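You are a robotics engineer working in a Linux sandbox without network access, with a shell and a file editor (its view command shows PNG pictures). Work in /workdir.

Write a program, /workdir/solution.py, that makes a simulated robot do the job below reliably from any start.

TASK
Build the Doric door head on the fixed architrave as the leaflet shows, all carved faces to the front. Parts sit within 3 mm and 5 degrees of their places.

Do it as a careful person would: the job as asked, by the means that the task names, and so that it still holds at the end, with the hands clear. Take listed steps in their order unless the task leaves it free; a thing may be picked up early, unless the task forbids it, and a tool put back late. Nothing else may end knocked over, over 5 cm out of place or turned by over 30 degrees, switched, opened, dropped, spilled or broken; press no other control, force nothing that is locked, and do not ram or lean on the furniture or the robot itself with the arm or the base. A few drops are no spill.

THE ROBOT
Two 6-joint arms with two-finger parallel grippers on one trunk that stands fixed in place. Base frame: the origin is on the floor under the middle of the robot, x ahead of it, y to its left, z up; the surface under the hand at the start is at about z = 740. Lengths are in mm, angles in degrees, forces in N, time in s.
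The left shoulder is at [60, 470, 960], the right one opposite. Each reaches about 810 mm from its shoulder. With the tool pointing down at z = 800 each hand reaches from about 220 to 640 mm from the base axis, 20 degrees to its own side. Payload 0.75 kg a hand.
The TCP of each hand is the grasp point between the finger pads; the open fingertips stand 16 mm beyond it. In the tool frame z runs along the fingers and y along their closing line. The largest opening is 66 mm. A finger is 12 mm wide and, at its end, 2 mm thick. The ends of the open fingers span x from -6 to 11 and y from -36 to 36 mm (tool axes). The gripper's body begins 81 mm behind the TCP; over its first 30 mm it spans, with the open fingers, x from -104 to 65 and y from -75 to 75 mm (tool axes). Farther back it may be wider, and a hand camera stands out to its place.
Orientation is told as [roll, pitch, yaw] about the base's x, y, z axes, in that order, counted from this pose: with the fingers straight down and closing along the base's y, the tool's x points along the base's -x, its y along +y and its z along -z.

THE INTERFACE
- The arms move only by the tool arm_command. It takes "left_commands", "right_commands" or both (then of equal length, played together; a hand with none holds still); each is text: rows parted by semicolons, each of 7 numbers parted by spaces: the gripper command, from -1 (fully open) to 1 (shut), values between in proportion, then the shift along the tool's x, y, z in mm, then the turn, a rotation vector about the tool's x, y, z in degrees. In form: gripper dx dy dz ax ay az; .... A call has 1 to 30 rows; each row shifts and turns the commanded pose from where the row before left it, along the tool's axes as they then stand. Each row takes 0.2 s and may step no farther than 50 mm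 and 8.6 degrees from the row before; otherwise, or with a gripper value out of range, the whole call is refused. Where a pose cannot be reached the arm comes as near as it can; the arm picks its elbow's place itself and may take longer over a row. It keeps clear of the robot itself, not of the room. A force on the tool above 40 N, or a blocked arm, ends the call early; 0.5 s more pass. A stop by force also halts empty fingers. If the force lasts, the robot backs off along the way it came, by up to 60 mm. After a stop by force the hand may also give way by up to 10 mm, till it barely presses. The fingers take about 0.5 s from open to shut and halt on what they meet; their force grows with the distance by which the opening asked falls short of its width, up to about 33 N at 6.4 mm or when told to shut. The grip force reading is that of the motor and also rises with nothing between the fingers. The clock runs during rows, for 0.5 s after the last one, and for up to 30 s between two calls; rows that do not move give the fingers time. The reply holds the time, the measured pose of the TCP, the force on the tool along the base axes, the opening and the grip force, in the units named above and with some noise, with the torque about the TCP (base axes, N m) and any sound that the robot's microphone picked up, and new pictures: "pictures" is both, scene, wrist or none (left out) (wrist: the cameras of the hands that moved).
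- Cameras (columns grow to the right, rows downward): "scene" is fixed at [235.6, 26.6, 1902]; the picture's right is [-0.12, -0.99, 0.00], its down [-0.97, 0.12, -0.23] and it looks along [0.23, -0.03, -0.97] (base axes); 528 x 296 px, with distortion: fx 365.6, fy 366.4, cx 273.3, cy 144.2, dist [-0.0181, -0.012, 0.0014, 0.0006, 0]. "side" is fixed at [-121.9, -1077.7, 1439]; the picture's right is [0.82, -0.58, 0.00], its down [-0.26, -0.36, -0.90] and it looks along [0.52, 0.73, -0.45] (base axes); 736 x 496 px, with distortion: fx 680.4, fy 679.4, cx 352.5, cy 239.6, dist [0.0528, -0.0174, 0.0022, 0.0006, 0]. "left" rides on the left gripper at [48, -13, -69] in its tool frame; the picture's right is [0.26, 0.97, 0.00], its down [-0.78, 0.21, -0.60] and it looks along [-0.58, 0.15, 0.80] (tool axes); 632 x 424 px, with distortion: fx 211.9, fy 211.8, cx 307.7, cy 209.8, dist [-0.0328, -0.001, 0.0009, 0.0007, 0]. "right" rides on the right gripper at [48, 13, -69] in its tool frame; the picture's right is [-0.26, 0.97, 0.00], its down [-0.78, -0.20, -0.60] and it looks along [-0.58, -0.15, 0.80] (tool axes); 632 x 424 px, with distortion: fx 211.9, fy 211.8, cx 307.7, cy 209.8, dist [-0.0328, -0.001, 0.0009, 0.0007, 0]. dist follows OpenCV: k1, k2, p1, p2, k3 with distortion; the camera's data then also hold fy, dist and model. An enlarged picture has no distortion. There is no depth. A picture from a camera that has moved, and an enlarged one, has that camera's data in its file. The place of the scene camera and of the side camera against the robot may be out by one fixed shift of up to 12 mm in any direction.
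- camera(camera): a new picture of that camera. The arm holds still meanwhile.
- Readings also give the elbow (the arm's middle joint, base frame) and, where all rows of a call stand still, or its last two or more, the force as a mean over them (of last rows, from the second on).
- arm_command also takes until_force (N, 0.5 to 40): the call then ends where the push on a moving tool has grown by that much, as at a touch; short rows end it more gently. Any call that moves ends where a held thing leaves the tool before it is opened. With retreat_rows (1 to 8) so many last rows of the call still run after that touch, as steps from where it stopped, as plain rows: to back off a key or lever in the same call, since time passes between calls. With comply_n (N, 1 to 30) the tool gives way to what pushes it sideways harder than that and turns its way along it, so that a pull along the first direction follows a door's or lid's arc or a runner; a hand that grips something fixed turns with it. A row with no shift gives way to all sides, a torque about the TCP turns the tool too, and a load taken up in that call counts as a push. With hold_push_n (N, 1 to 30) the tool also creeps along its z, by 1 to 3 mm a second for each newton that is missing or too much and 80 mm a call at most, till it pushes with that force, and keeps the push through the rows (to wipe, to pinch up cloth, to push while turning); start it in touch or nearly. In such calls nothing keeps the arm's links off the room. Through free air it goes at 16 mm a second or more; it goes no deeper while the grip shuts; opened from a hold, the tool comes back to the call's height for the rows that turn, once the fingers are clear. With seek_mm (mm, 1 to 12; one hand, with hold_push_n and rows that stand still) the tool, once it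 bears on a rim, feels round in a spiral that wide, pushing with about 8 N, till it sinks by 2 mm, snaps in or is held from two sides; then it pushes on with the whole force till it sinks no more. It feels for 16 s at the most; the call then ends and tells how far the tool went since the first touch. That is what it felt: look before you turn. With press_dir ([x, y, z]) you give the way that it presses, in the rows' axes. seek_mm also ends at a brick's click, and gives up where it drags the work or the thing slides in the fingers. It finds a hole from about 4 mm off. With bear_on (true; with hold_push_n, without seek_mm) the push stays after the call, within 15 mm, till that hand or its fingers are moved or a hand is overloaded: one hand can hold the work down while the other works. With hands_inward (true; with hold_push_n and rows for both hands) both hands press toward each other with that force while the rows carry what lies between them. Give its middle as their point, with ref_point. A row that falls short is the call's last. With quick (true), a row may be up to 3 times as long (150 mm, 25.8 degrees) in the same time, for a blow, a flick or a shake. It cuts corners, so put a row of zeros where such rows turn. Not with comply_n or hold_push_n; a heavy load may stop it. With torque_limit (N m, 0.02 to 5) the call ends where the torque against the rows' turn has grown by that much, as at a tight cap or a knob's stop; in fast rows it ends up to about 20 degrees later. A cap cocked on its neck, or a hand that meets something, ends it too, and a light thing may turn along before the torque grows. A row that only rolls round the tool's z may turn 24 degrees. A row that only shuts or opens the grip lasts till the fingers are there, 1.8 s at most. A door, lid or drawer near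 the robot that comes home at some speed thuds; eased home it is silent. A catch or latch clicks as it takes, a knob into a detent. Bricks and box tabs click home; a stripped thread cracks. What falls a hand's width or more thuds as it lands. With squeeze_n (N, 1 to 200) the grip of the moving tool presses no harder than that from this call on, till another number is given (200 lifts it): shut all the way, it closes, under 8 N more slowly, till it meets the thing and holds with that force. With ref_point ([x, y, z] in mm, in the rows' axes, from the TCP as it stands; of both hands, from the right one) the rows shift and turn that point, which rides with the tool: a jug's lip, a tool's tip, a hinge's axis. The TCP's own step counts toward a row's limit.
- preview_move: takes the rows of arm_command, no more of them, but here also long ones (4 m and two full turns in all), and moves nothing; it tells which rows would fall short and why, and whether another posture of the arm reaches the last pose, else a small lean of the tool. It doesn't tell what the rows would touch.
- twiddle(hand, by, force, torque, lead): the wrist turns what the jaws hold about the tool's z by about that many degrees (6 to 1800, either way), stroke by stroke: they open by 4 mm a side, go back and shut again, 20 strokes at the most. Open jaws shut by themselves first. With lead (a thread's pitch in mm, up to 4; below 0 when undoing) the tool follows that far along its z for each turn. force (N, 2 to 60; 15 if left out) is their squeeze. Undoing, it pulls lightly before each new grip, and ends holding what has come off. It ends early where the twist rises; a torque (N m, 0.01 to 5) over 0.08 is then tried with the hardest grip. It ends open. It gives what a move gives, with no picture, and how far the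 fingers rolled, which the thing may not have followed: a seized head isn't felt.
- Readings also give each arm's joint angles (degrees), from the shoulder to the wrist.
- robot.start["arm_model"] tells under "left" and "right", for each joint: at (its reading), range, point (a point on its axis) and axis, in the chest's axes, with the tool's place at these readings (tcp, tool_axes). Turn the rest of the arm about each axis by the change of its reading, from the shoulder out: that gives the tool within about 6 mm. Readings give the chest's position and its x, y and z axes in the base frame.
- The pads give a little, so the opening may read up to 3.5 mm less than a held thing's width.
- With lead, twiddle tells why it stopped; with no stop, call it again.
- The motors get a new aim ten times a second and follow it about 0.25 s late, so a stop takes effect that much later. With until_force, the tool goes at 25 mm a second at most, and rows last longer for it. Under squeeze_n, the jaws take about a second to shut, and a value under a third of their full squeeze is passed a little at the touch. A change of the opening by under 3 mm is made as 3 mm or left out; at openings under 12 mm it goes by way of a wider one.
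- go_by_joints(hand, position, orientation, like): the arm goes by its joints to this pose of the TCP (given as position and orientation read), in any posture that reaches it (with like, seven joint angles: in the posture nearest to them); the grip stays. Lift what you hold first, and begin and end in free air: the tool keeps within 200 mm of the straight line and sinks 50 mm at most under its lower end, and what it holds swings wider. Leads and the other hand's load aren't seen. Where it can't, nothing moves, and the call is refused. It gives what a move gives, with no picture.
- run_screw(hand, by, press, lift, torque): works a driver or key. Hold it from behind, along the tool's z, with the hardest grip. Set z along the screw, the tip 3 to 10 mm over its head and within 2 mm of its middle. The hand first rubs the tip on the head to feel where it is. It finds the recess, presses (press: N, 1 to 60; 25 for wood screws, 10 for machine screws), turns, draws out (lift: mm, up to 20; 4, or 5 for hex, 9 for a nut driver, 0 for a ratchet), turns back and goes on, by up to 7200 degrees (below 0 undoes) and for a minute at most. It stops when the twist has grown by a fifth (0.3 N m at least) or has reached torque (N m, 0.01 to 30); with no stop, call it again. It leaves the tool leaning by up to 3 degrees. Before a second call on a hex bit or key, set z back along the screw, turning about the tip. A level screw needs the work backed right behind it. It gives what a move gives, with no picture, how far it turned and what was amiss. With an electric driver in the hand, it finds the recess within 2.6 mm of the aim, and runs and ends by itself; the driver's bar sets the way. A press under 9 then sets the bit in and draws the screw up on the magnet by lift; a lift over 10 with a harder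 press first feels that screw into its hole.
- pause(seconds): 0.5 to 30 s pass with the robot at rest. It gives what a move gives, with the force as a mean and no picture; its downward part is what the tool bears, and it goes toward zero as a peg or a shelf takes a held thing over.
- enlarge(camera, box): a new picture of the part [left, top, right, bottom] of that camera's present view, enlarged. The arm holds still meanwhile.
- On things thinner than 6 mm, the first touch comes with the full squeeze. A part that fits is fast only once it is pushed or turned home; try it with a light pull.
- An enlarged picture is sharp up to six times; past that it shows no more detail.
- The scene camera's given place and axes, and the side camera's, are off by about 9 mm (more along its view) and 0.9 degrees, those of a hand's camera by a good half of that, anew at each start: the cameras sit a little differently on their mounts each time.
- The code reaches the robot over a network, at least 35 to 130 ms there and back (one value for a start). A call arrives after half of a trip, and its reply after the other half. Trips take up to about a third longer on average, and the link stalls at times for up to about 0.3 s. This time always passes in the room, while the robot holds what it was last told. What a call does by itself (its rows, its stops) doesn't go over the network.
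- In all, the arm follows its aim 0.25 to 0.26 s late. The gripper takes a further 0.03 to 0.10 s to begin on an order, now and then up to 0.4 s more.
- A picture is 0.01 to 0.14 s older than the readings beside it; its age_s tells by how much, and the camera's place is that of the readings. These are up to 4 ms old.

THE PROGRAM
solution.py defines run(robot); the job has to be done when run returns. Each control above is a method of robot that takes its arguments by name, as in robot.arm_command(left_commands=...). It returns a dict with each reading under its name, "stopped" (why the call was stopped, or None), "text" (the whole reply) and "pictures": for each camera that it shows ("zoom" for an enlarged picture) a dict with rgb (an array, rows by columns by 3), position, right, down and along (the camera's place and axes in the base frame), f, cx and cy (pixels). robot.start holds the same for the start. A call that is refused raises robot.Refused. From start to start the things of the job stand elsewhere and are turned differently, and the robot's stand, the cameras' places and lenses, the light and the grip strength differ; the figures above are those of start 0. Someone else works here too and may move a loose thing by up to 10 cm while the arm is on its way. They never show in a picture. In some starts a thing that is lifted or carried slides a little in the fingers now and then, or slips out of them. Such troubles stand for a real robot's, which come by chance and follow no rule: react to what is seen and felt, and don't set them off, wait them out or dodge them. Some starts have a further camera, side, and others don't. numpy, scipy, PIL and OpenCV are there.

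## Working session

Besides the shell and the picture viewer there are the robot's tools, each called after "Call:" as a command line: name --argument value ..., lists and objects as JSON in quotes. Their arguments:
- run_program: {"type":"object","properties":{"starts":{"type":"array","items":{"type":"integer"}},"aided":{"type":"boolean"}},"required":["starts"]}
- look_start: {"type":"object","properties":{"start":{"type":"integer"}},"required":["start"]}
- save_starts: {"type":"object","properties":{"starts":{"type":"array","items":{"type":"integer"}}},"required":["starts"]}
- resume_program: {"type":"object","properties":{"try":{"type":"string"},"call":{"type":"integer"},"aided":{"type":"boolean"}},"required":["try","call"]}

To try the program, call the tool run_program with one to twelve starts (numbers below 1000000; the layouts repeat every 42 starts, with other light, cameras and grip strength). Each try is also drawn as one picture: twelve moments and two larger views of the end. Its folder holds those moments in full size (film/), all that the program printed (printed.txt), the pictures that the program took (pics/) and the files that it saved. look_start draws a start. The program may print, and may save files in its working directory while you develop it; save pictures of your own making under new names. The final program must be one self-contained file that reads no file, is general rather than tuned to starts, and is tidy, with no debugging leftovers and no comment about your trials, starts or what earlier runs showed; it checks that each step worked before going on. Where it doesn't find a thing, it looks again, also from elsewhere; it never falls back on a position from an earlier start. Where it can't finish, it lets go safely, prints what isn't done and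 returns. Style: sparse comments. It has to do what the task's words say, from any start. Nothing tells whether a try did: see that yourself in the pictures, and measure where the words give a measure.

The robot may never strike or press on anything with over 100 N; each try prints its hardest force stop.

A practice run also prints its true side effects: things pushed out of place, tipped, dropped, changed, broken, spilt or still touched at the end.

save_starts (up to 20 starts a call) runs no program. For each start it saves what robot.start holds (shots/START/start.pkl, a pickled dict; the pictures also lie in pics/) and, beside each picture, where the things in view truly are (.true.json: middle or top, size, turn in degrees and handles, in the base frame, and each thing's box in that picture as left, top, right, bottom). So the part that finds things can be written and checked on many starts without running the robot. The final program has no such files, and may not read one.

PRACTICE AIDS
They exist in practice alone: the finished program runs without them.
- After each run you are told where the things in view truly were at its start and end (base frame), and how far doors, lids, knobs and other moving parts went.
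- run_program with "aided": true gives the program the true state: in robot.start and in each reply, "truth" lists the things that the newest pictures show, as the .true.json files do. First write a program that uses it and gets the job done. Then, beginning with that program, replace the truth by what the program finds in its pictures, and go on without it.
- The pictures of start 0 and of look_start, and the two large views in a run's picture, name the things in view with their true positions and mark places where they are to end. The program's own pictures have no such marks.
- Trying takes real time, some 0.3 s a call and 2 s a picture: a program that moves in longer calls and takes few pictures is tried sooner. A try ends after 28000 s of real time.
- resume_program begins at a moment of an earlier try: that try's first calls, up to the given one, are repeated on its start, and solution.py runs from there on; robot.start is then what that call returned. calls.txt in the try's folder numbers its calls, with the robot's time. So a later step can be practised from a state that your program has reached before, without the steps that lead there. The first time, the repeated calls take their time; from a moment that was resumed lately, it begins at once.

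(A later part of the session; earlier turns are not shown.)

```bash
cd /workdir; cat src/arms.py src/world.py
```

```text
from vision import *
from notes import *


# ---------------------------------------------------------------- the arms: calibration and control

PAD = vec(2, 0, 8)


class Setback(Exception):
    """A step didn't work; the state has to be looked at afresh."""


class Arm:
    """One arm. Its true tool pose is base * chain(readings + offsets), learnt from what its camera sees."""
    OPEN = 66.0
    FRICTION = vec(0.13, 0.84, 0.32, 0.18, 0.12, 0.11)
    # joint offsets, camera mount, base, and joint errors that hold only near one posture
    DOUBT = np.r_[1.2, 1.2, 1.2, 2, 2, 2.5, [5] * 3, [0.5] * 3, 16, 16, 2, 0.3, 0.3, 1, 0.05, 0.08, 0.1, 0.12, 0.12, 0.12]

    def __init__(self, name, start):
        self.name, self.side = name, 1 if name == 'left' else -1
        self.chain = Chain(vec(*start['arm_model'][name]['point'][1]) + np.round(start['chest position']))
        self.x, self.cov = np.zeros(24), np.diag(self.DOUBT ** 2)
        self.opening, self.known_aim, self.parked, self.calibrated = self.OPEN, False, False, False
        self.held = self.hold = self.release = None
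        self.q = self.aim = None
        self.read(start)
        self.lens = inv(self.chain.tool(self.q)) @ camera_pose(start['pictures'][name])
        self.aim, self.bias, self.heading = self.q.copy(), np.zeros(6), np.zeros(6)

    def read(self, reply):
        roll, pitch, yaw = reply[self.name + '_orientation']
        q = self.chain.joints(pose(rz(yaw) @ ry(pitch) @ rx(roll) @ DOWN, reply[self.name + '_position']))
        if self.q is not None:
            self.forget(np.exp(-(np.abs(q - self.q).max() / 25) ** 2))
        self.q, self.gap, self.angles = q, reply[self.name + '_finger_gap'], reply[self.name + '_joint angles']

    def forget(self, keep):
        scale = np.r_[np.ones(18), np.full(6, keep)]
        self.x, self.cov = self.x * scale, self.cov * np.outer(scale, scale) + np.diag((1 - scale ** 2) * self.DOUBT ** 2)

    def base(self):
        return nudge(np.eye(4), self.x[12:18], self.chain.shoulder)

    def tool(self, q=None):
        return self.base() @ self.chain.tool((self.q if q is None else q) + self.x[:6] + self.x[18:])

    def joints(self, T):
        return self.chain.joints(inv(self.base()) @ T) - self.x[:6] - self.x[18:]

    def mount(self):
        return nudge(self.lens, self.x[6:12], self.lens[:3, 3])

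    def expect(self, q):
        """The camera's pose at these readings, its covariance and its slope against the calibration."""
        T = self.tool(q)
        C = T @ self.mount()
        J = self.chain.jacobian(q + self.x[:6], apply(inv(self.base()), C[:3, 3]))
        base = np.eye(6)
        base[:3, 3:] = np.cross(np.eye(3), C[:3, 3] - self.chain.shoulder).T * RAD
        H = np.hstack([J, np.kron(np.eye(2), T[:3, :3]), base, J])
        return C, H @ self.cov @ H.T + spread(0.15, 0.05), H

    def learn(self, q, seen, seen_cov):
        C, S, H = self.expect(q)
        gain = self.cov @ H.T @ np.linalg.inv(S)
        change = gain @ offset(seen, C, C[:3, 3])
        self.x = self.x + change
        self.cov = self.cov - gain @ (S - seen_cov) @ gain.T + np.diag((0.04 * change) ** 2 + (0.002 * self.DOUBT) ** 2)

    def sag(self, q):
        _, points, _ = self.chain.frames(q)
        elbow, wrist = norm((points[2:4] - points[0])[:, :2])
        return vec(0, -0.0013 * elbow - 0.0018 * wrist, -0.0017 * (wrist - elbow), 0, 0, 0)

    def lead(self, path):
        """The aims that draw the joints along a path against their friction."""
        aims, last = [], self.q.copy()
        for q in path:
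            moves = np.abs(q - last) > 0.02
            self.heading = np.where(moves, np.sign(q - last), self.heading)
            last = np.where(moves, q, last)
            aims.append(q + self.bias + self.sag(q) + self.heading * self.FRICTION)
        return aims

    def note_lag(self, share):
        """Whatever a joint trails its aim by, beyond its sag and friction, is put down to bias."""
        self.bias = self.bias + share * (self.aim - self.q - self.sag(self.q) - self.heading * self.FRICTION - self.bias)

    def correction(self, error, about, weights):
        """Joint changes for a small error; joints that would have to turn round are left out where they can be."""
        J, e = weights @ self.chain.jacobian(self.q, about), weights @ error
        best = (e @ e, np.zeros(6))
        for used in product((0, 1), repeat=6):
            A = J * used
            d = np.linalg.solve(A.T @ A + 0.3 * np.eye(6), A.T @ e)
            slop = (0.03 + 0.15 * self.FRICTION * (d * self.heading < 0)) * norm(A, 0)
            cost = norm(A @ d - e) ** 2 + slop @ slop
            if cost < best[0]:
                best = (cost, d)
        return best[1]

    def rows(self, aims):
        rows, T = [], self.chain.tool(self.aim)
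        for aim in aims:
            step = inv(T) @ self.chain.tool(aim)
            T = T @ step
            rows.append(' '.join('%.4f' % v for v in (1 - 2 * self.opening / self.OPEN, *step[:3, 3], *rotvec(step[:3, :3]))))
        return ';'.join(rows)


class Arms:
    def __init__(self, robot):
        self.robot = robot
        self.both = [Arm(name, robot.start) for name in ('left', 'right')]

    def read(self, reply):
        for arm in self.both:
            arm.read(reply)
            if arm.held:
                arm.held.T = arm.tool() @ arm.hold
        return reply

    def take_aim(self, arm):
        """Makes the robot's commanded pose a known one again; for free air only."""
        if not arm.known_aim:
            aim = arm.q + arm.sag(arm.q)
            T = arm.chain.tool(aim)
            R = T[:3, :3] @ DOWN
            turns = vec(np.arctan2(R[2, 1], R[2, 2]), -np.arcsin(R[2, 0]), np.arctan2(R[1, 0], R[0, 0])) / RAD
            try:
                self.read(self.robot.go_by_joints(hand=arm.name, position=T[:3, 3].tolist(), orientation=turns.tolist(),
                                                  like=list(arm.angles)))
            except self.robot.Refused:
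                return
            arm.aim, arm.bias, arm.heading, arm.known_aim = aim, np.zeros(6), np.zeros(6), True

    def send(self, aims, rest=1, **options):
        """Plays equally long lists of joint aims, cut into rows that the robot takes."""
        paths = {arm: [arm.aim] for arm in aims}
        for step in zip(*aims.values()):
            n = 1
            for (arm, path), aim in zip(paths.items(), step):
                mm, deg = apart(arm.chain.tool(path[-1]), arm.chain.tool(aim))
                n = max(n, int(max(mm / 44, deg / 7.8, np.abs(aim - path[-1]).max() / 12)) + 1)
            for path, aim in zip(paths.values(), step):
                path += list(np.linspace(path[-1], aim, n + 1)[1:])
        paths = {arm: path[1:] + path[-1:] * rest for arm, path in paths.items()}
        for i in range(0, max(map(len, paths.values())), 30):
            rows = {arm.name + '_commands': arm.rows(path[i:i + 30]) for arm, path in paths.items()}
            reply = self.read(self.robot.arm_command(**rows, **options))
            for arm, path in paths.items():
                arm.aim = path[i:i + 30][-1]
            if reply['stopped']:
                for arm in paths:
                    arm.aim, arm.bias, arm.known_aim = arm.q + arm.sag(arm.q), np.zeros(6), False
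                raise Setback('a move was stopped: %s' % reply['stopped'])
            if any(arm.held and arm.gap < 12 for arm in paths):
                raise Setback('a part has slipped out')

    def follow(self, paths, rest=1, learn=1.0):
        self.send({arm: arm.lead(path) for arm, path in paths.items()}, rest)
        for arm in paths:
            arm.note_lag(learn)

    def glide(self, goals, step=12.0, **options):
        """Moves the tools along straight lines."""
        n = max(int(max(mm / step, deg / 6)) + 1 for mm, deg in (apart(arm.tool(), T) for arm, T in goals.items()))
        self.follow({arm: [arm.joints(blend(arm.tool(), T, (i + 1) / n)) for i in range(n)] for arm, T in goals.items()}, **options)

    def settle(self, goals, slack, turn, axes=None, points=None, tries=4):
        """Brings the tools to their goals within `slack` mm along the axes.

        Tells by how many times that it missed; infinite if something is in the way.
        """
        for attempt in range(tries + 1):
            paths, worst = {}, 0
            for arm, T in goals.items():
                weights = np.kron(np.eye(2), (T[:3, :3] if axes is None else axes).T) / np.r_[slack, [turn] * 3][:, None]
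                about = apply(arm.tool(), points[arm] if points else PAD)
                error = offset(T, arm.tool(), about)
                note('   settle', arm.name[0], error, np.abs(weights @ error).max())  #D
                if attempt and norm(error[:3]) > 8:
                    return np.inf
                worst = max(worst, np.abs(weights @ error).max())
                if np.abs(weights @ error).max() > 1:
                    paths[arm] = [arm.q + 0.85 * arm.correction(error, about, weights)]
            if not paths or attempt == tries:
                return worst
            self.follow(paths)

    def grip(self, openings, wait=2):
        for arm, mm in openings.items():
            arm.opening = float(np.clip(mm, 0, arm.OPEN))
        self.send({arm: [arm.aim] for arm in openings}, wait)
from planning import *
from scipy.spatial.transform import Rotation


# ---------------------------------------------------------------- what stands where

COUNTS = dict(triglyph=4, panel=3, band=1, dentil=8, corona=1, crown=1)
ENTRY = dict(triglyph=12.0, panel=FRIEZE_H, band=12.0, dentil=BAND_H - SLOT_Z, corona=9.0, crown=9.0)
STOPS = dict(panel=(0, 10, 20, 28, 36, 44), dentil=(0, 6))
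AIM_Y = dict(triglyph=-0.4, panel=-0.4)
DROOP = pose(rx(3.7), (0, 0.5, 0))
HALF_TURN = pose(rz(180))
TURNS = np.array([rz(yaw) @ R for R in RESTS for yaw in range(0, 360, 12)] + list(Rotation.random(2000, 0).as_matrix()))
COVERS = dict(triglyph='band', panel='band', band='corona', dentil='corona', corona='crown')
SMALL, TWO_FACED = ('triglyph', 'panel', 'dentil'), ('triglyph', 'corona', 'crown')


class World(Arms):
    """The poses of all things, kept up to date from the scene camera and the hands' cameras."""

    def __init__(self, robot):
        super().__init__(robot)
        self.fix, self.frame, self.bodies, self.sight, self.lost = np.eye(4), None, [], None, {}
        self.reseated, self.audited, self.searches = Counter(), set(), 0
        self.eye = vec(*robot.start['pictures']['scene']['position'])

    def parts(self, kind):
        return [b for b in self.bodies if b.kind == kind]

    def loose(self, *kinds):
        return [b for b in self.bodies if b.kind in kinds and b.seat is None]

    def seated(self, kind, index=0):
        return next((b for b in self.parts(kind) if b.seat == index), None)

    def remove(self, body):
        self.bodies.remove(body)
        self.lost[body.kind] = body.T

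    def add(self, body):
        """Panels and dentils look the same upside down; they are taken to have turned as little as may be."""
        if body.kind in ('panel', 'dentil'):
            flipped = body.T @ pose(ry(180), (0, 0, body.shape.hi[2]))
            body.T = min(body.T, flipped, key=lambda T: apart(T, self.lost.get(body.kind, self.frame.T))[1])
        self.bodies.append(body)

    def free_seats(self, kind):
        return [i for i in range(COUNTS[kind]) if not self.seated(kind, i)]

    def seat_pose(self, kind, index=0, ideal=False):
        def under(other, k=0):
            body = None if ideal else self.seated(other, k)
            return body.T if body else self.seat_pose(other, k, True)

        if kind == 'triglyph':
            return self.frame.T @ at(TENONS[index], 0, FRIEZE_Z)
        if kind == 'panel':
            a, b = (apply(inv(self.frame.T) @ under('triglyph', index + k), vec(x, 0, 0)) for k, x in ((0, 22), (1, -22)))
            return self.frame.T @ pose(rz((b - a)[1] / (b - a)[0] / RAD), np.r_[(a + b)[:2] / 2, FRIEZE_Z])
        if kind == 'band':
            return self.frame.T @ at(0, BAND_Y, FRIEZE_Z + FRIEZE_H)
        if kind == 'dentil':
            return under('band') @ at(SLOTS[index], -21.4, SLOT_Z)
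        return under('band') @ at(0, CORONA_Y, BAND_H) if kind == 'corona' else under('corona') @ at(0, CROWN_Y, CORONA_H)

    def rest(self, kind, index, ideal=False):
        """The pose of a seated part and its covariance; a dentil hangs forward in its slot."""
        T = self.seat_pose(kind, index, ideal)
        if kind == 'dentil':
            return T @ DROOP, spread((0.3, 0.3, 0.15), (0.3, 0.8, 0.4))
        return T, spread((0.3, 0.3, 0.15), (0.05, 0.2, 0.08) if kind in BOARDS else 0.3)

    def obstacles(self, arms, without=None):
        fixtures = [apply(self.both[0].base(), box(-200, 188, -700, 700, 0, 836))]
        for arm in self.both:
            (x, y, _), side = arm.chain.shoulder, arm.side
            fixtures.append(apply(arm.base(), box(x - 100, x + 100, y - 100, y + 100, 0, 1020)))
            if arm not in arms:
                fixtures.append(apply(arm.base(), box(x - 100, x + 85, 120 * side, y, 0, 1350)))
        return Obstacles([b for b in self.bodies if b is not without and all(b is not arm.held for arm in arms)], fixtures)

    def first_survey(self):
        pic = overhead(self.robot, self.fix)
        C = pic.given
        for again in (False, True):
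            view = TopView(pic, C)
            found = [b for kind in TINTS for b in view.find(kind, COUNTS.get(kind, 1))]
            parts = [b for b in found if b.kind != 'leaflet']
            if len(parts) < 5 or not any(b.kind == 'architrave' for b in parts):
                raise Setback('the architrave and its parts are not to be seen')
            priors = {b: (b.T, spread((80, 80, 0.2), (0.2, 0.2, 80))) for b in parts}
            fit = Fit([pic], C, (pic.given, spread((6, 6, 16), 0.7)), parts, priors, (), (6, 5, 4, 3, 2, 1.5, 1, 0.8)[4 * again:], 150)
            C = fit.C
            note('scene', offset(C, pic.given, C[:3, 3]), fit.score)  #D
        self.fix, self.bodies = C @ inv(pic.given) @ self.fix, found
        self.frame = self.parts('architrave')[0]
        for b in parts:
            b.T = laid(b.shape, rz(rotvec(fit.T[b][:3, :3])[2]), np.r_[apply(fit.T[b], b.shape.middle)[:2], TABLE_Z])
        for b in parts:
            self.tell_front(b, pic, C)
        keep('survey', pic, C, found)  #D

    def survey(self):
        """Finds the parts anew that are no longer where they were."""
        pic = overhead(self.robot, self.fix)
        view = TopView(pic, pic.given)
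        for b in [b for b in self.bodies if b.seat is not None and not self.seated(COVERS.get(b.kind))]:
            fit = Fit([pic], pic.given, None, [b], {b: (b.T, spread(1, 0.3))}, self.surroundings(b), (2, 1.2, 0.8), 200)
            note('  stays', b.kind, b.seat, fit.score, fit.count[b])  #D
            b.doubtful = fit.count[b] > 25 and fit.score < 0.33
            if b.doubtful and fit.score < 0.15:
                self.remove(b)
        for b in self.bodies:
            if b.perched or b.kind not in COUNTS:
                view.claim(b)
        for b in [b for kind in TINTS if kind in COUNTS for b in self.parts(kind) if not b.perched]:
            score, now = view.refine(b, view.tint(b.kind))
            mm, deg = apart(b.T, now.T)
            note('  still', b.kind, score, mm, deg)  #D
            if score > 0.25 and mm < 6 and deg < 10:
                b.T = now.T if mm > 1.5 or deg > 2 else b.T
                view.claim(b)
            else:
                self.remove(b)
        for kind in TINTS:
            for b in view.find(kind, COUNTS.get(kind, 1) - len(self.parts(kind)), kind in COUNTS):
                self.add(b)
                b.doubtful = kind in COUNTS
                self.tell_front(b, pic, pic.given)
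        keep('survey', pic, pic.given, self.bodies)  #D

    def tell_front(self, body, pic, C):
        """The crown's front shows by its outline, the corona's by its pins and a triglyph's by its grooves."""
        def suits(T):
            if body.kind == 'crown':
                view = TopView(pic, C)
                return view.slide(body.moved(T), view.tint('crown'), 4)[0]
            P = lattice((-122, -120, -118, 118, 120, 122), (-6, -4, -2), [CORONA_H + 5])
            return sample(pic.red, pic.project(apply(inv(C) @ T, P))[None]).mean()

        if body.kind == 'triglyph':
            if body.T[:2, 1] @ body.T[:2, 3] < 0:
                body.T = body.T @ HALF_TURN
            body.facing = 4.0
            self.refit(body, [pic], C, [b for b in self.bodies if b is not body], spread((3, 3, 0.1), (0.1, 0.1, 3)))
        elif body.kind in TWO_FACED:
            lead = suits(body.T) - suits(body.T @ HALF_TURN)
            body.T, body.facing = body.T if lead > 0 else body.T @ HALF_TURN, 400 * abs(lead)
            note('   facing', body.kind, 400 * lead)  #D

    def all_in_place(self):
        """Whether the scene camera shows no bare table where a loose part should lie."""
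        pic = Picture(self.robot.camera(camera='scene')['pictures']['scene'])

        def redness(P):
            uv = pic.project(apply(inv(self.fix @ pic.given), P))
            return sample(pic.red, uv[None])[0][pic.inside(uv)]

        table = np.percentile(redness(lattice(range(240, 800, 20), range(-500, 500, 20), [TABLE_Z])), 30)
        for b in self.bodies:
            if b.seat is None and b.kind in COUNTS:
                reach = max(b.shape.hi[0] - 40, 0)
                red = redness(apply(b.T, b.shape.middle + np.outer((-1.15, 0, 1.15), (reach, 0, 0)))) - table
                if (red < 0.06).any():
                    note('MOVED', b.kind, b.middle, 100 * red)  #D
                    return False
        return True

    def refit(self, body, pics, C, others, cov, guesses=(), sigmas=(3, 2, 1.3, 0.8)):
        """Fits one body anew, also turned round if its faces can be mistaken."""
        def fitted(T):
            guess = body.moved(T)
            return Fit(pics, C, None, [guess], {guess: (T, cov)}, others, sigmas)

        fit = max(map(fitted, [body.T, *guesses]), key=lambda f: f.support)
        if body.kind in TWO_FACED and body.facing < 30 and fit.score > 0.15:
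            other = fitted(fit.bodies[0].T @ HALF_TURN)
            body.facing += fit.support - other.support
            note('   facing', body.kind, fit.support, other.support, body.facing)  #D
            if body.facing < 0:
                fit, body.facing = other, -body.facing
        note('  refit', body.kind, fit.score, int(sum(fit.count.values())), offset(fit.bodies[0].T, body.T, body.middle))  #D
        if fit.score > 0.2:
            body.T = fit.bodies[0].T
        return fit

    def look(self, arm, focus=None, skip=None):
        """Corrects the arm's calibration by the things that its camera sees; `focus` points get an enlarged picture."""
        pics = [Picture(self.robot.camera(camera=arm.name)['pictures'][arm.name])]
        wide = pics[0]
        arm.q = arm.chain.joints(wide.given @ inv(arm.lens))
        C, doubt, _ = arm.expect(arm.q)
        if focus is not None:
            uv = np.clip(wide.project(apply(inv(C), focus)), 0, wide.size)
            size = np.round(wide.size * max(((np.ptp(uv, axis=0) + 30) / wide.size).max(), 0.3))
            corner = np.clip(np.round((uv.min(0) + uv.max(0) - size) / 2), 0, wide.size - size)
            if size[0] < 0.8 * wide.size[0]:
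                pics.append(Picture(self.robot.enlarge(camera=arm.name, box=np.r_[corner, corner + size].astype(int).tolist())['pictures']['zoom']))
        if arm.held:
            arm.held.T = arm.tool() @ arm.hold
        marks = [b for b in self.bodies if b.kind != 'leaflet' and b is not skip and all(b is not a.held for a in self.both)]
        others = [b for b in self.bodies if b not in marks] + [f for a in self.both for f in fingers(a.tool(), a.gap)]
        priors = {b: (b.T, spread((0.9, 0.9, 0.1), (0.2, 0.2, 1.0))) if b.seat is None else self.rest(b.kind, b.seat, True)
                  for b in marks if b is not self.frame}
        d = np.sqrt(np.diag(doubt))
        blur = wide.f[0] * np.hypot(d[:3].max() / 250, d[3:].max() * RAD)
        starts = [C]
        if blur > 2.5:
            starts += rough_poses(wide, C, marks, others, 2.2 * blur + 6, d[3:].max() * vec(-1.6, -0.8, 0, 0.8, 1.6), d[:3].max() * vec(-1.2, 0, 1.2))
        sigmas = (5, 4, 3, 2.2, 1.5, 1) if blur > 2.5 else (2.5, 1.6, 1.0, 0.8)
        fit = max((Fit([wide], start, (C, doubt), marks, priors, others, sigmas, 150) for start in starts), key=lambda f: f.support)
        if len(pics) > 1 or blur > 2.5:
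            fit = Fit(pics, fit.C, (C, doubt), marks, priors, others, (2, 1.4, 1.0, 0.8), 300)
        good = fit.score > 0.25 and fit.support > 5
        note('  look', arm.name[0], 'blur', blur, 'score', fit.score, int(sum(fit.count.values())), offset(fit.C, C, C[:3, 3]),  #D
             [b.kind[0] + '%.0f' % (100 * fit.scores[b]) for b in marks if fit.count[b] > 30 and fit.scores[b] < 0.25])  #D
        if good:
            arm.learn(arm.q, fit.C, fit.cov[:6, :6])
            for b in marks:
                if b.seat is not None and fit.count[b] > 100:
                    b.T = fit.T[b]
        self.sight = pics, arm.tool() @ arm.mount()
        keep('look', pics, self.sight[1], self.bodies, arm)  #D
        return good

    def surroundings(self, body):
        return [b for b in self.bodies if b is not body] + [f for a in self.both for f in fingers(a.tool(), a.gap)]

    def likeliest(self, body, guesses, cov, count=10):
        """Those of many rough poses that suit the last look best, each drawn to the edges there."""
        (pic, *_), C = self.sight
        others = [b for b in self.surroundings(body) if b.kind == 'finger' or b.shape.depth(apply(inv(b.T), body.middle)) < 60]

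        def support(T):
            outline = Outline(pic, C, [body.moved(T)], others, 6.0, 100)
            if len(outline.who) < 10:
                return 0
            outline.search(12)
            outline.match(5)
            return (outline.fit - 0.25).sum()

        rough = [body.moved(T) for T in sorted(guesses, key=support)[-2 * count:]]
        fits = [Fit([pic], C, None, [b], {b: (b.T, cov)}, others, (6, 4, 3, 2), 100) for b in rough]
        return [fit.bodies[0].T for fit in sorted(fits, key=lambda f: f.support)[-3:]]

    def inspect(self, body, cov, guesses=()):
        """Fits a body to the pictures of the last look."""
        others, (pics, C) = self.surroundings(body), self.sight
        fit = self.refit(body, pics[:1], C, others, cov, guesses)
        if len(pics) > 1 and fit.score > 0.2:
            fit = self.refit(body, pics, C, others, cov, (), (2, 1.4, 1.0, 0.8))
        keep('inspect', pics, C, [body], others)  #D
        return fit

    def locate(self, kind):
        """A small part of this kind that the last look shows where none is known, however it lies; or None."""
        (pic, *_), C = self.sight
        body, eye = Body(kind), C[:3, 3]
        view, obstacles = CloseView(pic, C, self.surroundings(body)), Obstacles(self.bodies)
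        tint = view.tint(kind)
        for _, blob in list(view.blobs(tint, 0.15 * np.prod(np.sort(body.shape.hi - body.shape.lo)[:2])))[:3]:
            ray = C[:3, :3] @ pic.rays(blob)[0]
            if ray[2] < -0.25:
                seats = [self.rest(kind, i)[0] for i in self.free_seats(kind)]
                poses = [T for T in seats if norm(np.cross(body.moved(T).middle - eye, ray)) < 25]
                poses += obstacles.landings(body.shape, TURNS, eye + 90 * ray, ray)
                tried = sorted((view.slide(body.moved(T), tint, body.shape.hi[2] * 0.7) for T in poses), key=lambda t: -t[0])
                body.T = tried[0][1].T
                guesses = self.likeliest(body, [b.T for _, b in tried[:250]], spread(5, 10), 20)
                score = self.inspect(body, spread(3, 5), guesses).score
                note('  locate', kind, blob, tried[0][0], score, body.middle, body.T[2, :3] * 10)  #D
                if score > 0.33 and view.slide(body, tint, 3)[0] > 0.27:
                    return body
        return None

    def miss(self, body, index, spot=(0, 0, 0)):
        """How far, against what is allowed, the last look shows a spot of a part from its seat; infinite if it isn't seen."""
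        (seat, cov), last = self.rest(body.kind, index), body.T
        guesses = [raised(seat, h) for h in np.arange(3, ENTRY[body.kind] + 3, 4)] + [last, raised(last, -4)]
        body.T = seat
        snug = self.inspect(body, 2 * cov)
        snug_pose, body.T = body.T, seat
        free = self.inspect(body, spread(2, 2), guesses)
        note('  MISS', body.kind, index, snug.score, snug.support, offset(snug_pose, seat, apply(seat, vec(*spot))), free.score, free.support, offset(body.T, seat, apply(seat, vec(*spot))))  #D
        if snug.score > 0.27 and (snug.support > 0.8 * free.support or body.T[2, 3] < seat[2, 3] + 0.5):
            body.T = snug_pose
        elif free.score < 0.25:
            body.T = last
            return np.inf
        e = offset(body.T, seat, apply(seat, vec(*spot)))
        return max(norm(e[:3]) / 2.3, norm(e[3:]) / 4)
```

```bash
cd /workdir; cat src/planning.py; sed -n 1,215p src/shapes.py
```

```text
from overhead import *


# ---------------------------------------------------------------- room for the hand

def lattice(xs, ys, zs):
    return np.array(list(product(xs, ys, zs)), float)


def finger_points():
    points = []
    for z in (16, 12, 8, 3, -3, -10, -18, -27, -36, -45, -58):
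        s = min((16 - z) / 60, 1)
        xs = np.linspace(-4 - 24 * s, 10 + 18 * s, 3 + int(4 * s))
        points += [(x, 0, z) for x in xs] + [(x, 2 + 24 * s, z) for x in xs[::2]]
    return np.array(points)


FINGER, LENS = finger_points(), vec(48, 0, -69)
PALM = np.vstack([lattice(np.linspace(-36, 30, 6), np.linspace(-78, 78, 12), [-69]), lattice([-36, 30], np.linspace(-78, 78, 9), [-102]),
                  lattice([35, 48, 62], [-27, -13, 0, 13, 27], [-68, -80, -93]),
                  lattice(np.linspace(-119, -59, 5), [-24, -8, 8, 24], [-87, -137]), lattice([-119], [-24, 0, 24], [-112]),
                  *(np.c_[circle(0, 0, 42, 10), np.full(10, z)] for z in (-125, -160, -200, -240))])


def hand_points(opening):
    one = FINGER + (0, opening / 2, 0)
    return np.vstack([one, one * (1, -1, 1), PALM])


class Obstacles:
    """Upright boxes over the footprints of things; all that lies under a top counts as solid."""

    def __init__(self, bodies, fixtures=()):
        rows = []
        for corners in [apply(b.T, piece) for b in bodies for piece in b.shape.pieces] + list(fixtures):
            (x, y), (a, b), turn = cv2.minAreaRect(corners[:, :2].astype('f4'))
            rows.append((x, y, a / 2, b / 2, np.cos(turn * RAD), np.sin(turn * RAD), corners[:, 2].max()))
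        self.boxes = np.array(rows, 'f4').reshape(-1, 7)

    def plus(self, bodies):
        more = Obstacles(bodies)
        more.boxes = np.vstack([self.boxes, more.boxes])
        return more

    def landings(self, shape, turns, start, ray):
        """For each turn, the pose in which a part that comes along a ray first bears on something."""
        P = (shape.P[::len(shape.P) // 50] - shape.middle) @ turns.transpose(0, 2, 1)
        way = np.zeros(len(turns))
        for _ in range(16):
            X = P + (start + way[:, None] * ray)[:, None]
            way += np.maximum(np.minimum(self.clearance(X) + 2, (TABLE_Z - X[..., 2].min(1)) / ray[2]), 0)
        return [pose(R, start + t * ray - R @ shape.middle) for R, t in zip(turns, way)]

    def clearance(self, P, most=30.0):
        """The least distance of each set of points (..., n, 3) from the boxes."""
        flat = P.reshape(-1, 3).astype('f4')
        best = np.full(len(flat), most, 'f4')
        lo, hi = flat.min(0) - most, flat.max(0) + most
        for x, y, a, b, c, s, top in self.boxes:
            wx, wy = abs(c) * a + abs(s) * b, abs(s) * a + abs(c) * b
            if top > lo[2] and x + wx > lo[0] and x - wx < hi[0] and y + wy > lo[1] and y - wy < hi[1]:
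                i = np.flatnonzero(flat[:, 2] < top + most)
                dx, dy, dz = flat[i, 0] - x, flat[i, 1] - y, flat[i, 2] - top
                d = np.array([np.abs(c * dx + s * dy) - a, np.abs(c * dy - s * dx) - b, dz])
                best[i] = np.minimum(best[i], np.sqrt((np.maximum(d, 0) ** 2).sum(0)) + np.minimum(d.max(0), 0))
        return best.reshape(P.shape[:-1]).min(-1)


# ---------------------------------------------------------------- grasps

def pinches(axis, width, centres, risk, angles, play=6.0, skews=(0,), tips=(0,), backs=(0,)):
    """Grasps that close along an axis of a part, with the pads at the centres, turned about that axis by the angles.

    With `skews` and `tips` the fingers come askew by so many degrees, and turn or tip the standing part as they shut;
    `backs` make the grip shallower by so many mm.
    """
    e, start = np.eye(3)[axis], -UP if axis < 2 else vec(0, 1, 0)
    rows = []
    for centre, angle, flip, skew, tip, back in product(centres, angles, (1, -1), skews, tips, backs):
        z = rot(angle * e) @ start
        T = pose(np.array([np.cross(flip * e, z), flip * e, z]).T, centre - back * z) @ at(*-PAD)
        taking = nudge(T, vec(0, 0, 0, tip, 0, skew), vec(*centre))
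        rows.append((T, taking, width, min(width + 2 * play, Arm.OPEN), risk + abs(skew) / 20 + abs(tip) / 12 + back / 3))
    return rows


class Grasps:
    """Tool poses in a part's frame when holding and when taking it, with width, opening to come with, and risk."""

    def __init__(self, *groups):
        self.T, self.taking, self.width, self.opening, self.risk = (np.array(c, float) for c in zip(*sum(groups, [])))
        self.points = np.array([np.vstack([hand_points(opening), hand_points(width)[:2 * len(FINGER)]])
                                for opening, width in zip(self.opening, self.width)], 'f4')

    def distrust(self, g):
        P = apply(self.taking, PALM[::25])
        self.risk += 1.5 * np.exp(-(norm(P - P[g]).mean(1) / 30) ** 2)

    def blindness(self, shape):
        """The risk that comes of the camera's standing too steeply over the part to see its foot."""
        eye = apply(self.T, LENS[None])[:, 0]
        beside = np.maximum(eye - shape.hi, shape.lo - eye)[:, :2].max(1)
        return np.maximum(28 - np.arctan2(beside, eye[:, 2]) / RAD, 0) / 3

    def costs(self, arm, body, obstacles, lift=0.0, least=1.1, taking=False):
        """How awkward each grasp is for a part that is also to be held `lift` mm higher."""
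        tools = body.T @ (self.taking if taking else self.T)
        q = np.array([arm.joints(raised(tools, h)) for h in (0, lift)])
        usable = arm.chain.allows(q).all(0) & (tools[:, 2, 2] < -0.2)
        if taking and (body.T[2, 2] < 0.9 or body.perched):
            usable &= (self.taking == self.T).all((1, 2))
        i = np.flatnonzero(usable)
        P = apply(tools[i].astype('f4'), self.points[i])
        above = P[..., 2].min(1, initial=np.inf) > TABLE_Z + least + 0.7
        i, P, cost = i[above], P[above], np.full(len(tools), np.inf)
        if len(i):
            q, (blades, palm, shut) = q[:, i], np.split(P, [2 * len(FINGER), -2 * len(FINGER)], 1)
            around = obstacles.plus([body])
            room = np.min([around.clearance(blades, 10), 0.6 * around.clearance(palm, 16), obstacles.clearance(shut, 10) + 1], 0)
            strain = (np.maximum(55 - q[..., 2].min(0), 0) / 12) ** 2 + np.maximum(25 - q[..., 4].min(0), 0) / 6
            strain += np.maximum(np.abs(q[0, :, 5]) - 110, 0) / 60 + np.maximum(np.abs(q[0, :, 3]) - 90, 0) / 30
            cost[i] = np.where(room > least, self.risk[i] + strain + 1.5 * (1 + tools[i, 2, 2]) + 5 / np.maximum(room, 1), np.inf)
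        return cost


def held_as(arm):
    return Grasps([(inv(arm.hold), inv(arm.hold), arm.gap, arm.release, 0)])


def shoves(body, heading):
    """Poses of the shut fingers behind a part that is to be pushed along the y axis turned by the heading."""
    frame = inv(body.T) @ pose(rz(heading), body.middle)
    _, rear, foot = apply(inv(frame), body.shape.corners).min(0)
    rows = pinches(1, 0, [(0, rear - gap, foot + 14) for gap in (9, 20)], 0, TILTS[::3], 0, tips=(-20, 0, 20, 40))
    return Grasps([(frame @ T, frame @ T, 0, 0, 0) for _, T, *_ in rows])


ROUND, TILTS = np.arange(0, 360, 10), np.arange(-60, 61, 5)
GRASPS = dict(
    triglyph=Grasps(pinches(0, 52, [(0, -7, 53), (0, 7, 53)], 0.3, ROUND), pinches(0, 52, [(0, 0, 33)], 0.6, ROUND),
                    pinches(1, 40, [(0, 0, 53), (0, 0, 33)], 0.3, ROUND), pinches(1, 40, [(-15, 0, 53), (15, 0, 53)], 0.6, TILTS)),
    panel=Grasps(pinches(1, 33, [(0, 0.6, 50)], 0.9, np.arange(-75, 76, 5)),
                 pinches(1, 33, [(x, 0.6, 42) for x in (-8, 0, 8)], 0.4, np.arange(-75, 76, 5)),
                 pinches(1, 33, [(0, 0.6, 32.5)], 0.6, ROUND),
                 pinches(1, 28.1, [(x, 3.05, 57.5) for x in (-23, 23)], 1.2, np.arange(-75, 76, 5), 8),
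                 pinches(1, 33, [(0, 0.6, 42)], 1.0, (-60, -50, -40, -30, 30, 40, 50, 60), 16, (-45, -35, -25, -15, 15, 25, 35, 45)),
                 pinches(1, 33, [(0, 0.6, 45)], 1.0, range(-45, 46, 15), 16, (-20, 0, 20), (-30, -22, -14, 14, 22, 30)),
                 pinches(0, 61.1, [(0, 15, 32.5), (0, 17.5, 32.5), (0, -14, 32.5), (0, -15.8, 32.5)], 5.0, ROUND)),
    dentil=Grasps(pinches(0, 28, [(0, -13, 15)], 0, np.arange(-60, 66, 5), 5), pinches(0, 28, [(0, -9, 11.5)], 0.7, ROUND, 5, backs=(0, 4)),
                  pinches(1, 27.7, [(0, -4.05, 15), (0, -4.05, 11.5)], 0.7, ROUND, 5, backs=(0, 4)),
                  pinches(2, 23, [(0, -7, 11.5), (0, -3, 11.5)], 0.7, ROUND, 5, backs=(0, 4)),
                  pinches(0, 28, [(0, -9, 14)], 2.5, TILTS[::2], 10, (-30, -15, 15, 30)),
                  pinches(1, 27.7, [(0, -4.05, 14)], 3.0, TILTS[::2], 10, (-30, -15, 15, 30))))


def board_grasps(kind, width, z):
    """For one hand near the middle, and for two at the ends, where the cameras had best look past the ends."""
    half = SHAPES[kind].hi[0]
    GRASPS[kind] = Grasps(*(pinches(1, width, [(x, 0, z)], (x / 20) ** 2, TILTS) for x in range(-45, 46, 15)))
    ends = Grasps(pinches(1, width, [(s * (half - d), 0, z) for s in (-1, 1) for d in (20, 35, 50)], 0, TILTS))
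    ends.risk += np.maximum(half + 50 - np.abs(apply(ends.T, LENS[None])[:, 0, 0]), 0) / 15
    return ends


BOARDS = dict(band=board_grasps('band', 42, 26), corona=board_grasps('corona', 58, 13.5), crown=board_grasps('crown', 57.8, 20))


# ---------------------------------------------------------------- paths

def ease(t):
    t = np.clip(t, 0, 1)
    return t * t * (3 - 2 * t)


def lifted(arm, T, by, reach=585):
    """The tool so much higher, and drawn in as far as the wrist's reach then demands."""
    wrist = T[:3, 3] - T[:3, 2] * Chain.HAND - apply(arm.base(), arm.chain.shoulder)
    out = np.sqrt(max(max(norm(wrist), reach) ** 2 - (wrist[2] + by) ** 2, 1))
    return at(*wrist[:2] * min(out / norm(wrist[:2]) - 1, 0), by) @ T


STEPS = np.linspace(0, 1, 41)
ACROSS, ARCH = ease((STEPS - 0.12) / 0.76), ease(STEPS / 0.3) * ease((1 - STEPS) / 0.3)
HEIGHTS = (0, 15, 30, 50, 75, 100, 130, 165, 200)
BOWS = sorted(product(HEIGHTS, (0, 50, 110)), key=lambda b: b[0] + 1.5 * b[1])


def timed(arms, tools, P, obstacles, margin=1.0):
    """Joint paths through the tool poses, slow at both ends; None unless they are in reach and keep the points P clear."""
    q = np.array([arm.joints(T) for arm, T in zip(arms, tools)])
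    jumps = np.abs(np.diff(q, axis=1)).max((0, 2))
    if jumps.max() > 25 or not arms[0].chain.allows(q[:, 4:-4], 8).all():
        return None
    room = np.minimum(obstacles.clearance(P), P[..., 2].min(1) - TABLE_Z)
    gone = [norm(P - P[i]).mean(1) for i in (0, -1)]
    need = np.minimum(20, np.minimum(room[0] + 0.15 * gone[0], room[-1] + 0.15 * gone[1]) - 2)
    if (room < np.minimum(need, margin * need)).any():
        return None
    # a stretched arm or a board's weight turns speed into readings of force
    elbow, heavy = q[:, 1:, 2].min(0), arms[0].held and arms[0].held.kind in BOARDS
    top_step = np.clip(0.3 * (elbow - 15), 10, 22) if heavy else 44
    top_turn = np.clip(0.12 * (elbow - 25), 2.5, 10)
    pace = np.maximum(norm(np.diff(P, axis=0)).max(1) / np.minimum(10 + 0.3 * np.minimum(*gone)[1:], top_step),
                      np.maximum(jumps / 10, np.abs(np.diff(q[..., :3], axis=1)).max((0, 2)) / top_turn))
    clock = np.r_[0, np.cumsum(pace + 1e-6)]
    ticks = np.linspace(0, clock[-1], int(clock[-1]) + 2)[1:]
    return {arm: list(np.array([np.interp(ticks, clock, joint) for joint in path.T]).T) for arm, path in zip(arms, q)}


def route(arm, start, end, obstacles, points, margin=1.0, bows=BOWS):
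    """A joint path that bows up and back as little as it needs to keep the points (tool frame) clear; None if there is none."""
    by_joints = [arm.tool(start + k * (end - start)) for k in ACROSS]
    upright = [pose(blend(by_joints[0], by_joints[-1], k)[:3, :3], T[:3, 3]) for k, T in zip(ACROSS, by_joints)]
    heavy = arm.held and arm.held.kind in BOARDS
    ways = [upright] if heavy else [upright, by_joints] if arm.held else [by_joints]
    for (height, back), plain in product(bows, ways):
        tools = np.array([lifted(arm, at(-back * h) @ T, height * h, 550 if heavy else 585) for T, h in zip(plain, ARCH)])
        paths = timed([arm], [tools], apply(tools, points), obstacles, margin)
        if paths:
            return paths[arm]
    return None


def shared_route(arms, goal, obstacles):
    """The same for a board that both hands hold."""
    body = arms[0].held
    points = np.vstack([body.shape.P[::12]] + [apply(inv(arm.hold), hand_points(arm.gap)) for arm in arms])
    starts = [arm.tool() @ arm.hold for arm in arms]
    lead = np.abs(goal[2, 3] - starts[0][2, 3]) * (ease(STEPS / 0.5) - ACROSS)[::1 if goal[2, 3] > starts[0][2, 3] else -1]
    for margin, height in product((1, 0.5), HEIGHTS):
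        poses = [np.array([raised(blend(T, goal, k), h) for k, h in zip(ACROSS, lead + height * ARCH)]) for T in starts]
        paths = timed(arms, [T @ inv(arm.hold) for arm, T in zip(arms, poses)], apply(poses[0], points), obstacles, margin)
        if paths:
            return paths
    return None
from geometry import *


# ---------------------------------------------------------------- part models (x across, front towards -y, z up)

TABLE, CREAM, TAN, BRICK, WALNUT, PAPER, ROBOT, UNKNOWN = range(8)
REDNESS = vec(0.0, 0.18, 0.28, 0.5, 0.41, 0.15, 0.0, 0.0)


def inset(poly, by):
    d = unit(np.roll(poly, -1, 0) - poly)
    n = np.c_[-d[:, 1], d[:, 0]]
    n *= np.sign((n * (poly.mean(0) - poly)).sum())
    m = np.roll(n, 1, 0)
    return poly + by * (n + m) / (1 + (n * m).sum(1))[:, None]


def prism(poly, z0, z1, top=0.0, foot=0.0):
    poly = np.array(poly, float)
    rings = [(poly, z0 + foot), (poly, z1 - top)] + [(inset(poly, c), z) for c, z in ((foot, z0), (top, z1)) if c]
    return np.vstack([np.c_[ring, np.full(len(ring), z)] for ring, z in rings])


def box(x0, x1, y0, y1, z0, z1, top=0.0, foot=0.0):
    return prism([(x0, y0), (x1, y0), (x1, y1), (x0, y1)], z0, z1, top, foot)


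def block(x0, x1, y0, y1, z0, z1, bevel=0.8):
    middle, half = vec(x0 + x1, y0 + y1, z0 + z1) / 2, vec(x1 - x0, y1 - y0, z1 - z0) / 2
    return np.array([middle + signs * (half - bevel + bevel * e) for signs in product((-1, 1), repeat=3) for e in np.eye(3)])


def circle(x, y, r, n=12):
    a = np.arange(n) * 2 * np.pi / n
    return np.c_[x + r * np.cos(a), y + r * np.sin(a)]


def hull2(points):
    return cv2.convexHull(np.round(points).astype('i4'))


class Shape:
    """A union of convex pieces, with points along its creases."""

    def __init__(self, *groups, edges=True):
        self.pieces = [np.array(v, float) for _, pieces in groups for v in pieces]
        self.stuff = [stuff for stuff, pieces in groups for _ in pieces]
        hulls = [ConvexHull(v) for v in self.pieces]
        self.planes = [h.equations[np.unique(h.equations.round(4), axis=0, return_index=True)[1]].astype('f4')
                       for h in hulls]
        self.corners = np.vstack(self.pieces)
        self.lo, self.hi = self.corners.min(0), self.corners.max(0)
        self.middle = (self.lo + self.hi) / 2
        if edges:
            self.trace(hulls)

    def depth(self, P):
        return np.min([(P @ p[:, :3].T + p[:, 3]).max(-1) for p in self.planes], 0)

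    def trace(self, hulls):
        rows = []
        for h in hulls:
            for f, k in product(range(len(h.simplices)), range(3)):
                n1, n2 = h.equations[f, :3], h.equations[h.neighbors[f, k], :3]
                if h.neighbors[f, k] > f and n1 @ n2 < 0.9999:
                    a, b = h.points[np.delete(h.simplices[f], k)]
                    length = norm(b - a)
                    s = np.arange(int(length / (0.6 if length < 100 else 1.5)) + 1)
                    rows.append(np.c_[a + np.outer((s + 0.5) / len(s), b - a),
                                      np.tile([*unit(b - a), *n1, *n2, length / len(s)], (len(s), 1)),
                                      (s * 0.618034 + 0.37 * len(rows)) % 1])
        e = np.vstack(rows)
        u, v = e[:, 6:9], np.cross(e[:, 3:6], e[:, 6:9])
        solid = sum((self.depth(e[:, :3] + 0.1 * (np.cos(w) * u + np.sin(w) * v)) < 0).astype(int)
                    for w in (np.arange(24) + 0.5) * np.pi / 12)
        # gentle creases and those of a chamfer that faces down show only on the outline
        smooth = ((u * e[:, 9:12]).sum(1) > 0.82) | (np.abs(e[:, [8, 11]] + 0.7) < 0.05).any(1)
        keep = np.where(smooth, solid <= 12, (np.abs(solid - 12) > 2) & (solid < 23))
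        self.P, self.tangent, self.face1, self.face2 = np.split(e[keep, :12], 4, 1)
        self.share, self.lot, self.smooth = e[keep, 12], e[keep, 13], smooth[keep]

    def cast(self, origin, rays, reach, stuff):
        """Shortens `reach` along each ray to its first hit, noting what was hit."""
        with np.errstate(divide='ignore', invalid='ignore'):
            a, b = (self.lo - origin) / rays, (self.hi - origin) / rays
            near, far = np.minimum(a, b).max(1), np.maximum(a, b).min(1)
            some = np.flatnonzero((near <= far) & (far > 0) & (near < reach))
            if not len(some):
                return
            d, best, what = rays[some].astype('f4').T, reach[some], stuff[some]
            for p, m in zip(self.planes, self.stuff):
                slope = p[:, :3] @ d
                t = -(p[:, :3] @ origin + p[:, 3] + 0.02).astype('f4')[:, None] / slope
                near = np.where(slope < 0, t, -1e9).max(0)
                hit = (near < np.where(slope >= 0, t, 1e9).min(0)) & (near > 0) & (near < best)
                best[hit], what[hit] = near[hit], m
            reach[some], stuff[some] = best, what


FRIEZE_Z, FRIEZE_H, BAND_H, SLOT_Z, CORONA_H = 58.0, 66.0, 36.0, 13.0, 17.7
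BAND_Y, CORONA_Y, CROWN_Y = -1.3, -12.45, -14.55
TENONS = (-171.0, -57.0, 57.0, 171.0)
SLOTS = tuple(50.0 * (i - 3.5) for i in range(8))


def tenon(x, z):
    return box(x - 12, x + 12, -6, 6, z, z + 12, 1.5)


def pins(x, y, z):
    return [prism(circle(s * x, y, 4), z, z + 9, 1.5) for s in (-1, 1)]


def architrave():
    regulae = [box(x - 26, x + 26, -23, -20, 48.8, 51.3) for x in TENONS]
    return Shape((TAN, [box(-225, 225, -40.3, 40, 0, 17.5, 0.6)] + [tenon(x, FRIEZE_Z) for x in TENONS]),
                 (CREAM, [box(-199, 199, -20, 20, 17.5, 51.3), box(-204, 204, -25.3, 20, 51.3, FRIEZE_Z, 0.6)] + regulae))


def triglyph():
    h = FRIEZE_H
    bars = [prism([(a, -15.9), (a + 4.1, -20), (b - 4.1, -20), (b, -15.9)], 0, 56)
            for a, b in ((-26, -8.7), (-8.7, 8.7), (8.7, 26))]
    return Shape((BRICK, [box(-26, 26, 4.25, 20, 0, h), box(-19.65, 19.65, -4.25, 4.25, 0, h),
                          box(-26, 26, -15.9, -4.25, 0, h), box(-26, 26, -20, -15.9, 56, h), tenon(0, h)] + bars))


def panel():
    rosette = np.vstack([np.insert(circle(0, 32.5, r, 20), 1, y, 1) for r, y in ((22.4, -11), (19.8, -15.9))])
    tongues = [box(a, b, -3.95, 3.95, 0, 65, 0.8, 0.8) for a, b in ((-36.9, -29), (29, 36.9))]
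    return Shape((CREAM, [box(-30.55, 30.55, -11, 17.1, 0, 65, 0.8, 0.8), rosette] + tongues))


def band():
    pieces = [box(-204.8, 204.8, -11, 21, 0, BAND_H), box(-204.8, 204.8, -21, -11, 0, SLOT_Z)]
    for a, b in zip((None,) + SLOTS, SLOTS + (None,)):
        left = [(-204.8, -11), (-204.8, -21)] if a is None else [(a + 9.05, -11), (a + 5.9, -21)]
        right = [(204.8, -21), (204.8, -11)] if b is None else [(b - 5.9, -21), (b - 9.05, -11)]
        pieces.append(prism(left + right, SLOT_Z, BAND_H))
    return Shape((CREAM, pieces), (TAN, pins(150, 3, BAND_H)))


def dentil():
    tail = prism([(-5.15, -1.5), (5.15, -1.5), (8.55, 9.8), (-8.55, 9.8)], 0, 23, 1.2, 1.2)
    return Shape((WALNUT, [box(-14.1, 14.1, -17.9, 0, 0, 23, 0.8, 0.8), tail]))


def corona():
    return Shape((CREAM, [block(-212.8, 212.8, -29, 29, 0, CORONA_H)]), (TAN, pins(120, -4, CORONA_H)))


def crown():
    rings = [np.array([(x, y, z) for x in (e - 226.5, 226.5 - e) for y in (e - 28.9, 28.9)])
             for z, e in ((0, 14), (4.5, 13.5), (8.5, 10.7), (12, 7), (15.5, 3.3), (19, 0.7), (22, 0), (26, 0))]
    return Shape((BRICK, [np.vstack(rings[:2]), np.vstack(rings[1:3]), np.vstack(rings[2:])]))


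def leaflet():
    strips = [[(x, 19.1 * k + t - 95, 31.75 * k) for x in (-210, 210) for k in (i, i + 1) for t in (0, 4)] for i in range(8)]
    return Shape((PAPER, strips + [box(-210, 210, -95, 95, 0, 3)]))


SHAPES = {make.__name__: make() for make in (architrave, triglyph, panel, band, dentil, corona, crown, leaflet)}

RESTS = [np.eye(3), rx(90), rx(-90), rx(180), ry(90), ry(-90)]


class Body:
    def __init__(self, kind, T=None, shape=None):
        self.kind, self.T, self.shape = kind, T, shape or SHAPES[kind]
        self.seat, self.facing, self.doubtful = None, 0.0, False

    @property
    def middle(self):
        return apply(self.T, self.shape.middle)

    @property
    def perched(self):
        return apply(self.T, self.shape.corners)[:, 2].min() > TABLE_Z + 10

    @property
    def lie(self):
        return max(RESTS, key=lambda R: R[2] @ self.T[2, :3])

    def moved(self, T):
        return Body(self.kind, T, self.shape)


def cast(bodies, origin, rays):
    reach, stuff = np.full(len(rays), 5000.0), np.full(len(rays), UNKNOWN)
    down = rays[:, 2] < -0.05
    t = (TABLE_Z - origin[2]) / rays[down, 2]
    x, y, _ = (origin + rays[down] * t[:, None]).T
    reach[down] = t + 40
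    stuff[down] = np.where((x > 200) & (x < 950) & (np.abs(y) < 570), TABLE, UNKNOWN)
    for b in bodies:
        R = b.T[:3, :3]
        b.shape.cast((origin - b.T[:3, 3]) @ R, rays @ R, reach, stuff)
    return reach, stuff


def finger(s):
    blade = [(x, s * y, z) for x in (-5, 11) for y, z in ((-1, 18), (4, 18))]
    waist = [(x, s * y, -31) for x in (-26, 22) for y in (2, 20)]
    root = [(x, s * y, z) for x in (-30, 31) for y in (4, 29) for z in (-40, -56)]
    slide = box(-20, 22, min(4 * s, 29 * s), max(4 * s, 29 * s), -75, -50)
    return Shape((ROBOT, [blade + waist, waist + root, slide]), edges=False)


FINGERS = {s: finger(s) for s in (-1, 1)}


def fingers(tool, opening):
    return [Body('finger', tool @ at(y=s * opening / 2), shape) for s, shape in FINGERS.items()]
Body.__getstate__ = lambda b: {k: v for k, v in b.__dict__.items() if k != 'shape'}  #D
```

```bash
cd /workdir; cat dev/sub.py; cat dev/drv.sh; cat dev/build.py; cat src/notes.py; cat dev/b.sh dev/seg.sh; ls dev
```

```text
def sub(path,*pairs):
    path='/workdir/src/'+path;s=open(path).read()
    for a,b in pairs:
        assert s.count(a)==1,(path,a,s.count(a));s=s.replace(a,b)
    open(path,'w').write(s)
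def between(path,a,b,new):
    path='/workdir/src/'+path;s=open(path).read();i=s.index(a);j=s.index(b,i) if b else len(s)
    open(path,'w').write(s[:i]+new+s[j:])
#!/bin/bash
# writes a dev driver; argument: extra arguments of drive
printf "import sys;sys.path.insert(0,'/workdir/dev')\nfrom harness import *\ndef run(robot): drive(robot$1)\n" > /workdir/solution.py
import re
out,imports=[],[]
for m in 'geometry shapes vision arms overhead planning world handling job'.split():
    lines=[]
    for l in open('/workdir/src/%s.py'%m).read().split('\n'):
        if l.endswith('#D') or re.match(r'from \w+ import \*',l): continue
        if m!='geometry' and re.match(r'(from|import) ',l): imports.append(l);continue
        lines.append(l)
    out.append('\n'.join(lines).strip('\n'))
s='\n\n\n'.join(out)+'\n'
s=s.replace('from scipy.spatial import','\n'.join(imports+['from scipy.spatial import']),1)
s=open('/workdir/src/header.txt').read()+s
open('/workdir/solution.py','w').write(s);compile(s,'solution.py','exec');print(s.count('\n'),'lines')
assert 'note(' not in s.replace('denote','') and 'keep(' not in s
import numpy as np,time
np.set_printoptions(suppress=True,precision=1,linewidth=200)
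LOG={}
def note(*a):
    if 'f' in LOG: print(*[round(float(x),2) if isinstance(x,(float,np.floating)) else x for x in a],file=LOG['f'],flush=True)
def keep(*a,**k):
    if 'keep' in LOG: LOG['keep'](*a,**k)
#!/bin/bash
bash /workdir/dev/brief.sh "$@" | sed -E 's/s{3,}/S/g; s/f{3,}/F/g; s/ t[0-9]+ / /; s/-0\. /0 /g; s/ 0\. / 0 /g' | cut -c1-230
#!/bin/bash
# log between two saved states
awk -v a="$2" -v b="$3" '$1=="SAVED"&&$2>=a{p=1} $1=="SAVED"&&$2>=b{p=0} p' /workdir/runs/$1/log.txt | sed -E 's/ +/ /g; s/-0\. /0 /g; s/-0\.\]/0]/g; s/array//g; s/,//g; s/np\.(int|float)64//g' | awk '$1=="look"{printf "L%s/%s ",$4,$6;next} $1=="#"{printf "#%s ",$2;next} $1=="facing"{next} {print}' | cut -c1-150
__pycache__
b.sh
ba.py
ba0.pkl
ba1.pkl
ba2.pkl
brief.sh
build.py
bundle.py
calls.py
crop.py
dentil.py
dentstat.py
diag.py
dims.py
draw.py
drv.sh
fric.py
harness.py
holds.py
holdsim.py
holdsim2.py
holdsum.py
holdtest.py
joints.py
kin.py
loctest.py
offline.py
plansim.py
rehold.py
remiss.py
replay.py
rig.py
rows.py
seatedtop.py
seen.py
seg.sh
shovetest.py
show.py
slidetest.py
slips.py
small.py
spy.py
stats.py
sub.py
surveys.py
t1.py
t2.py
t3.py
t4.py
t5.py
t6.py
tops.py
under.py
vis.py
```

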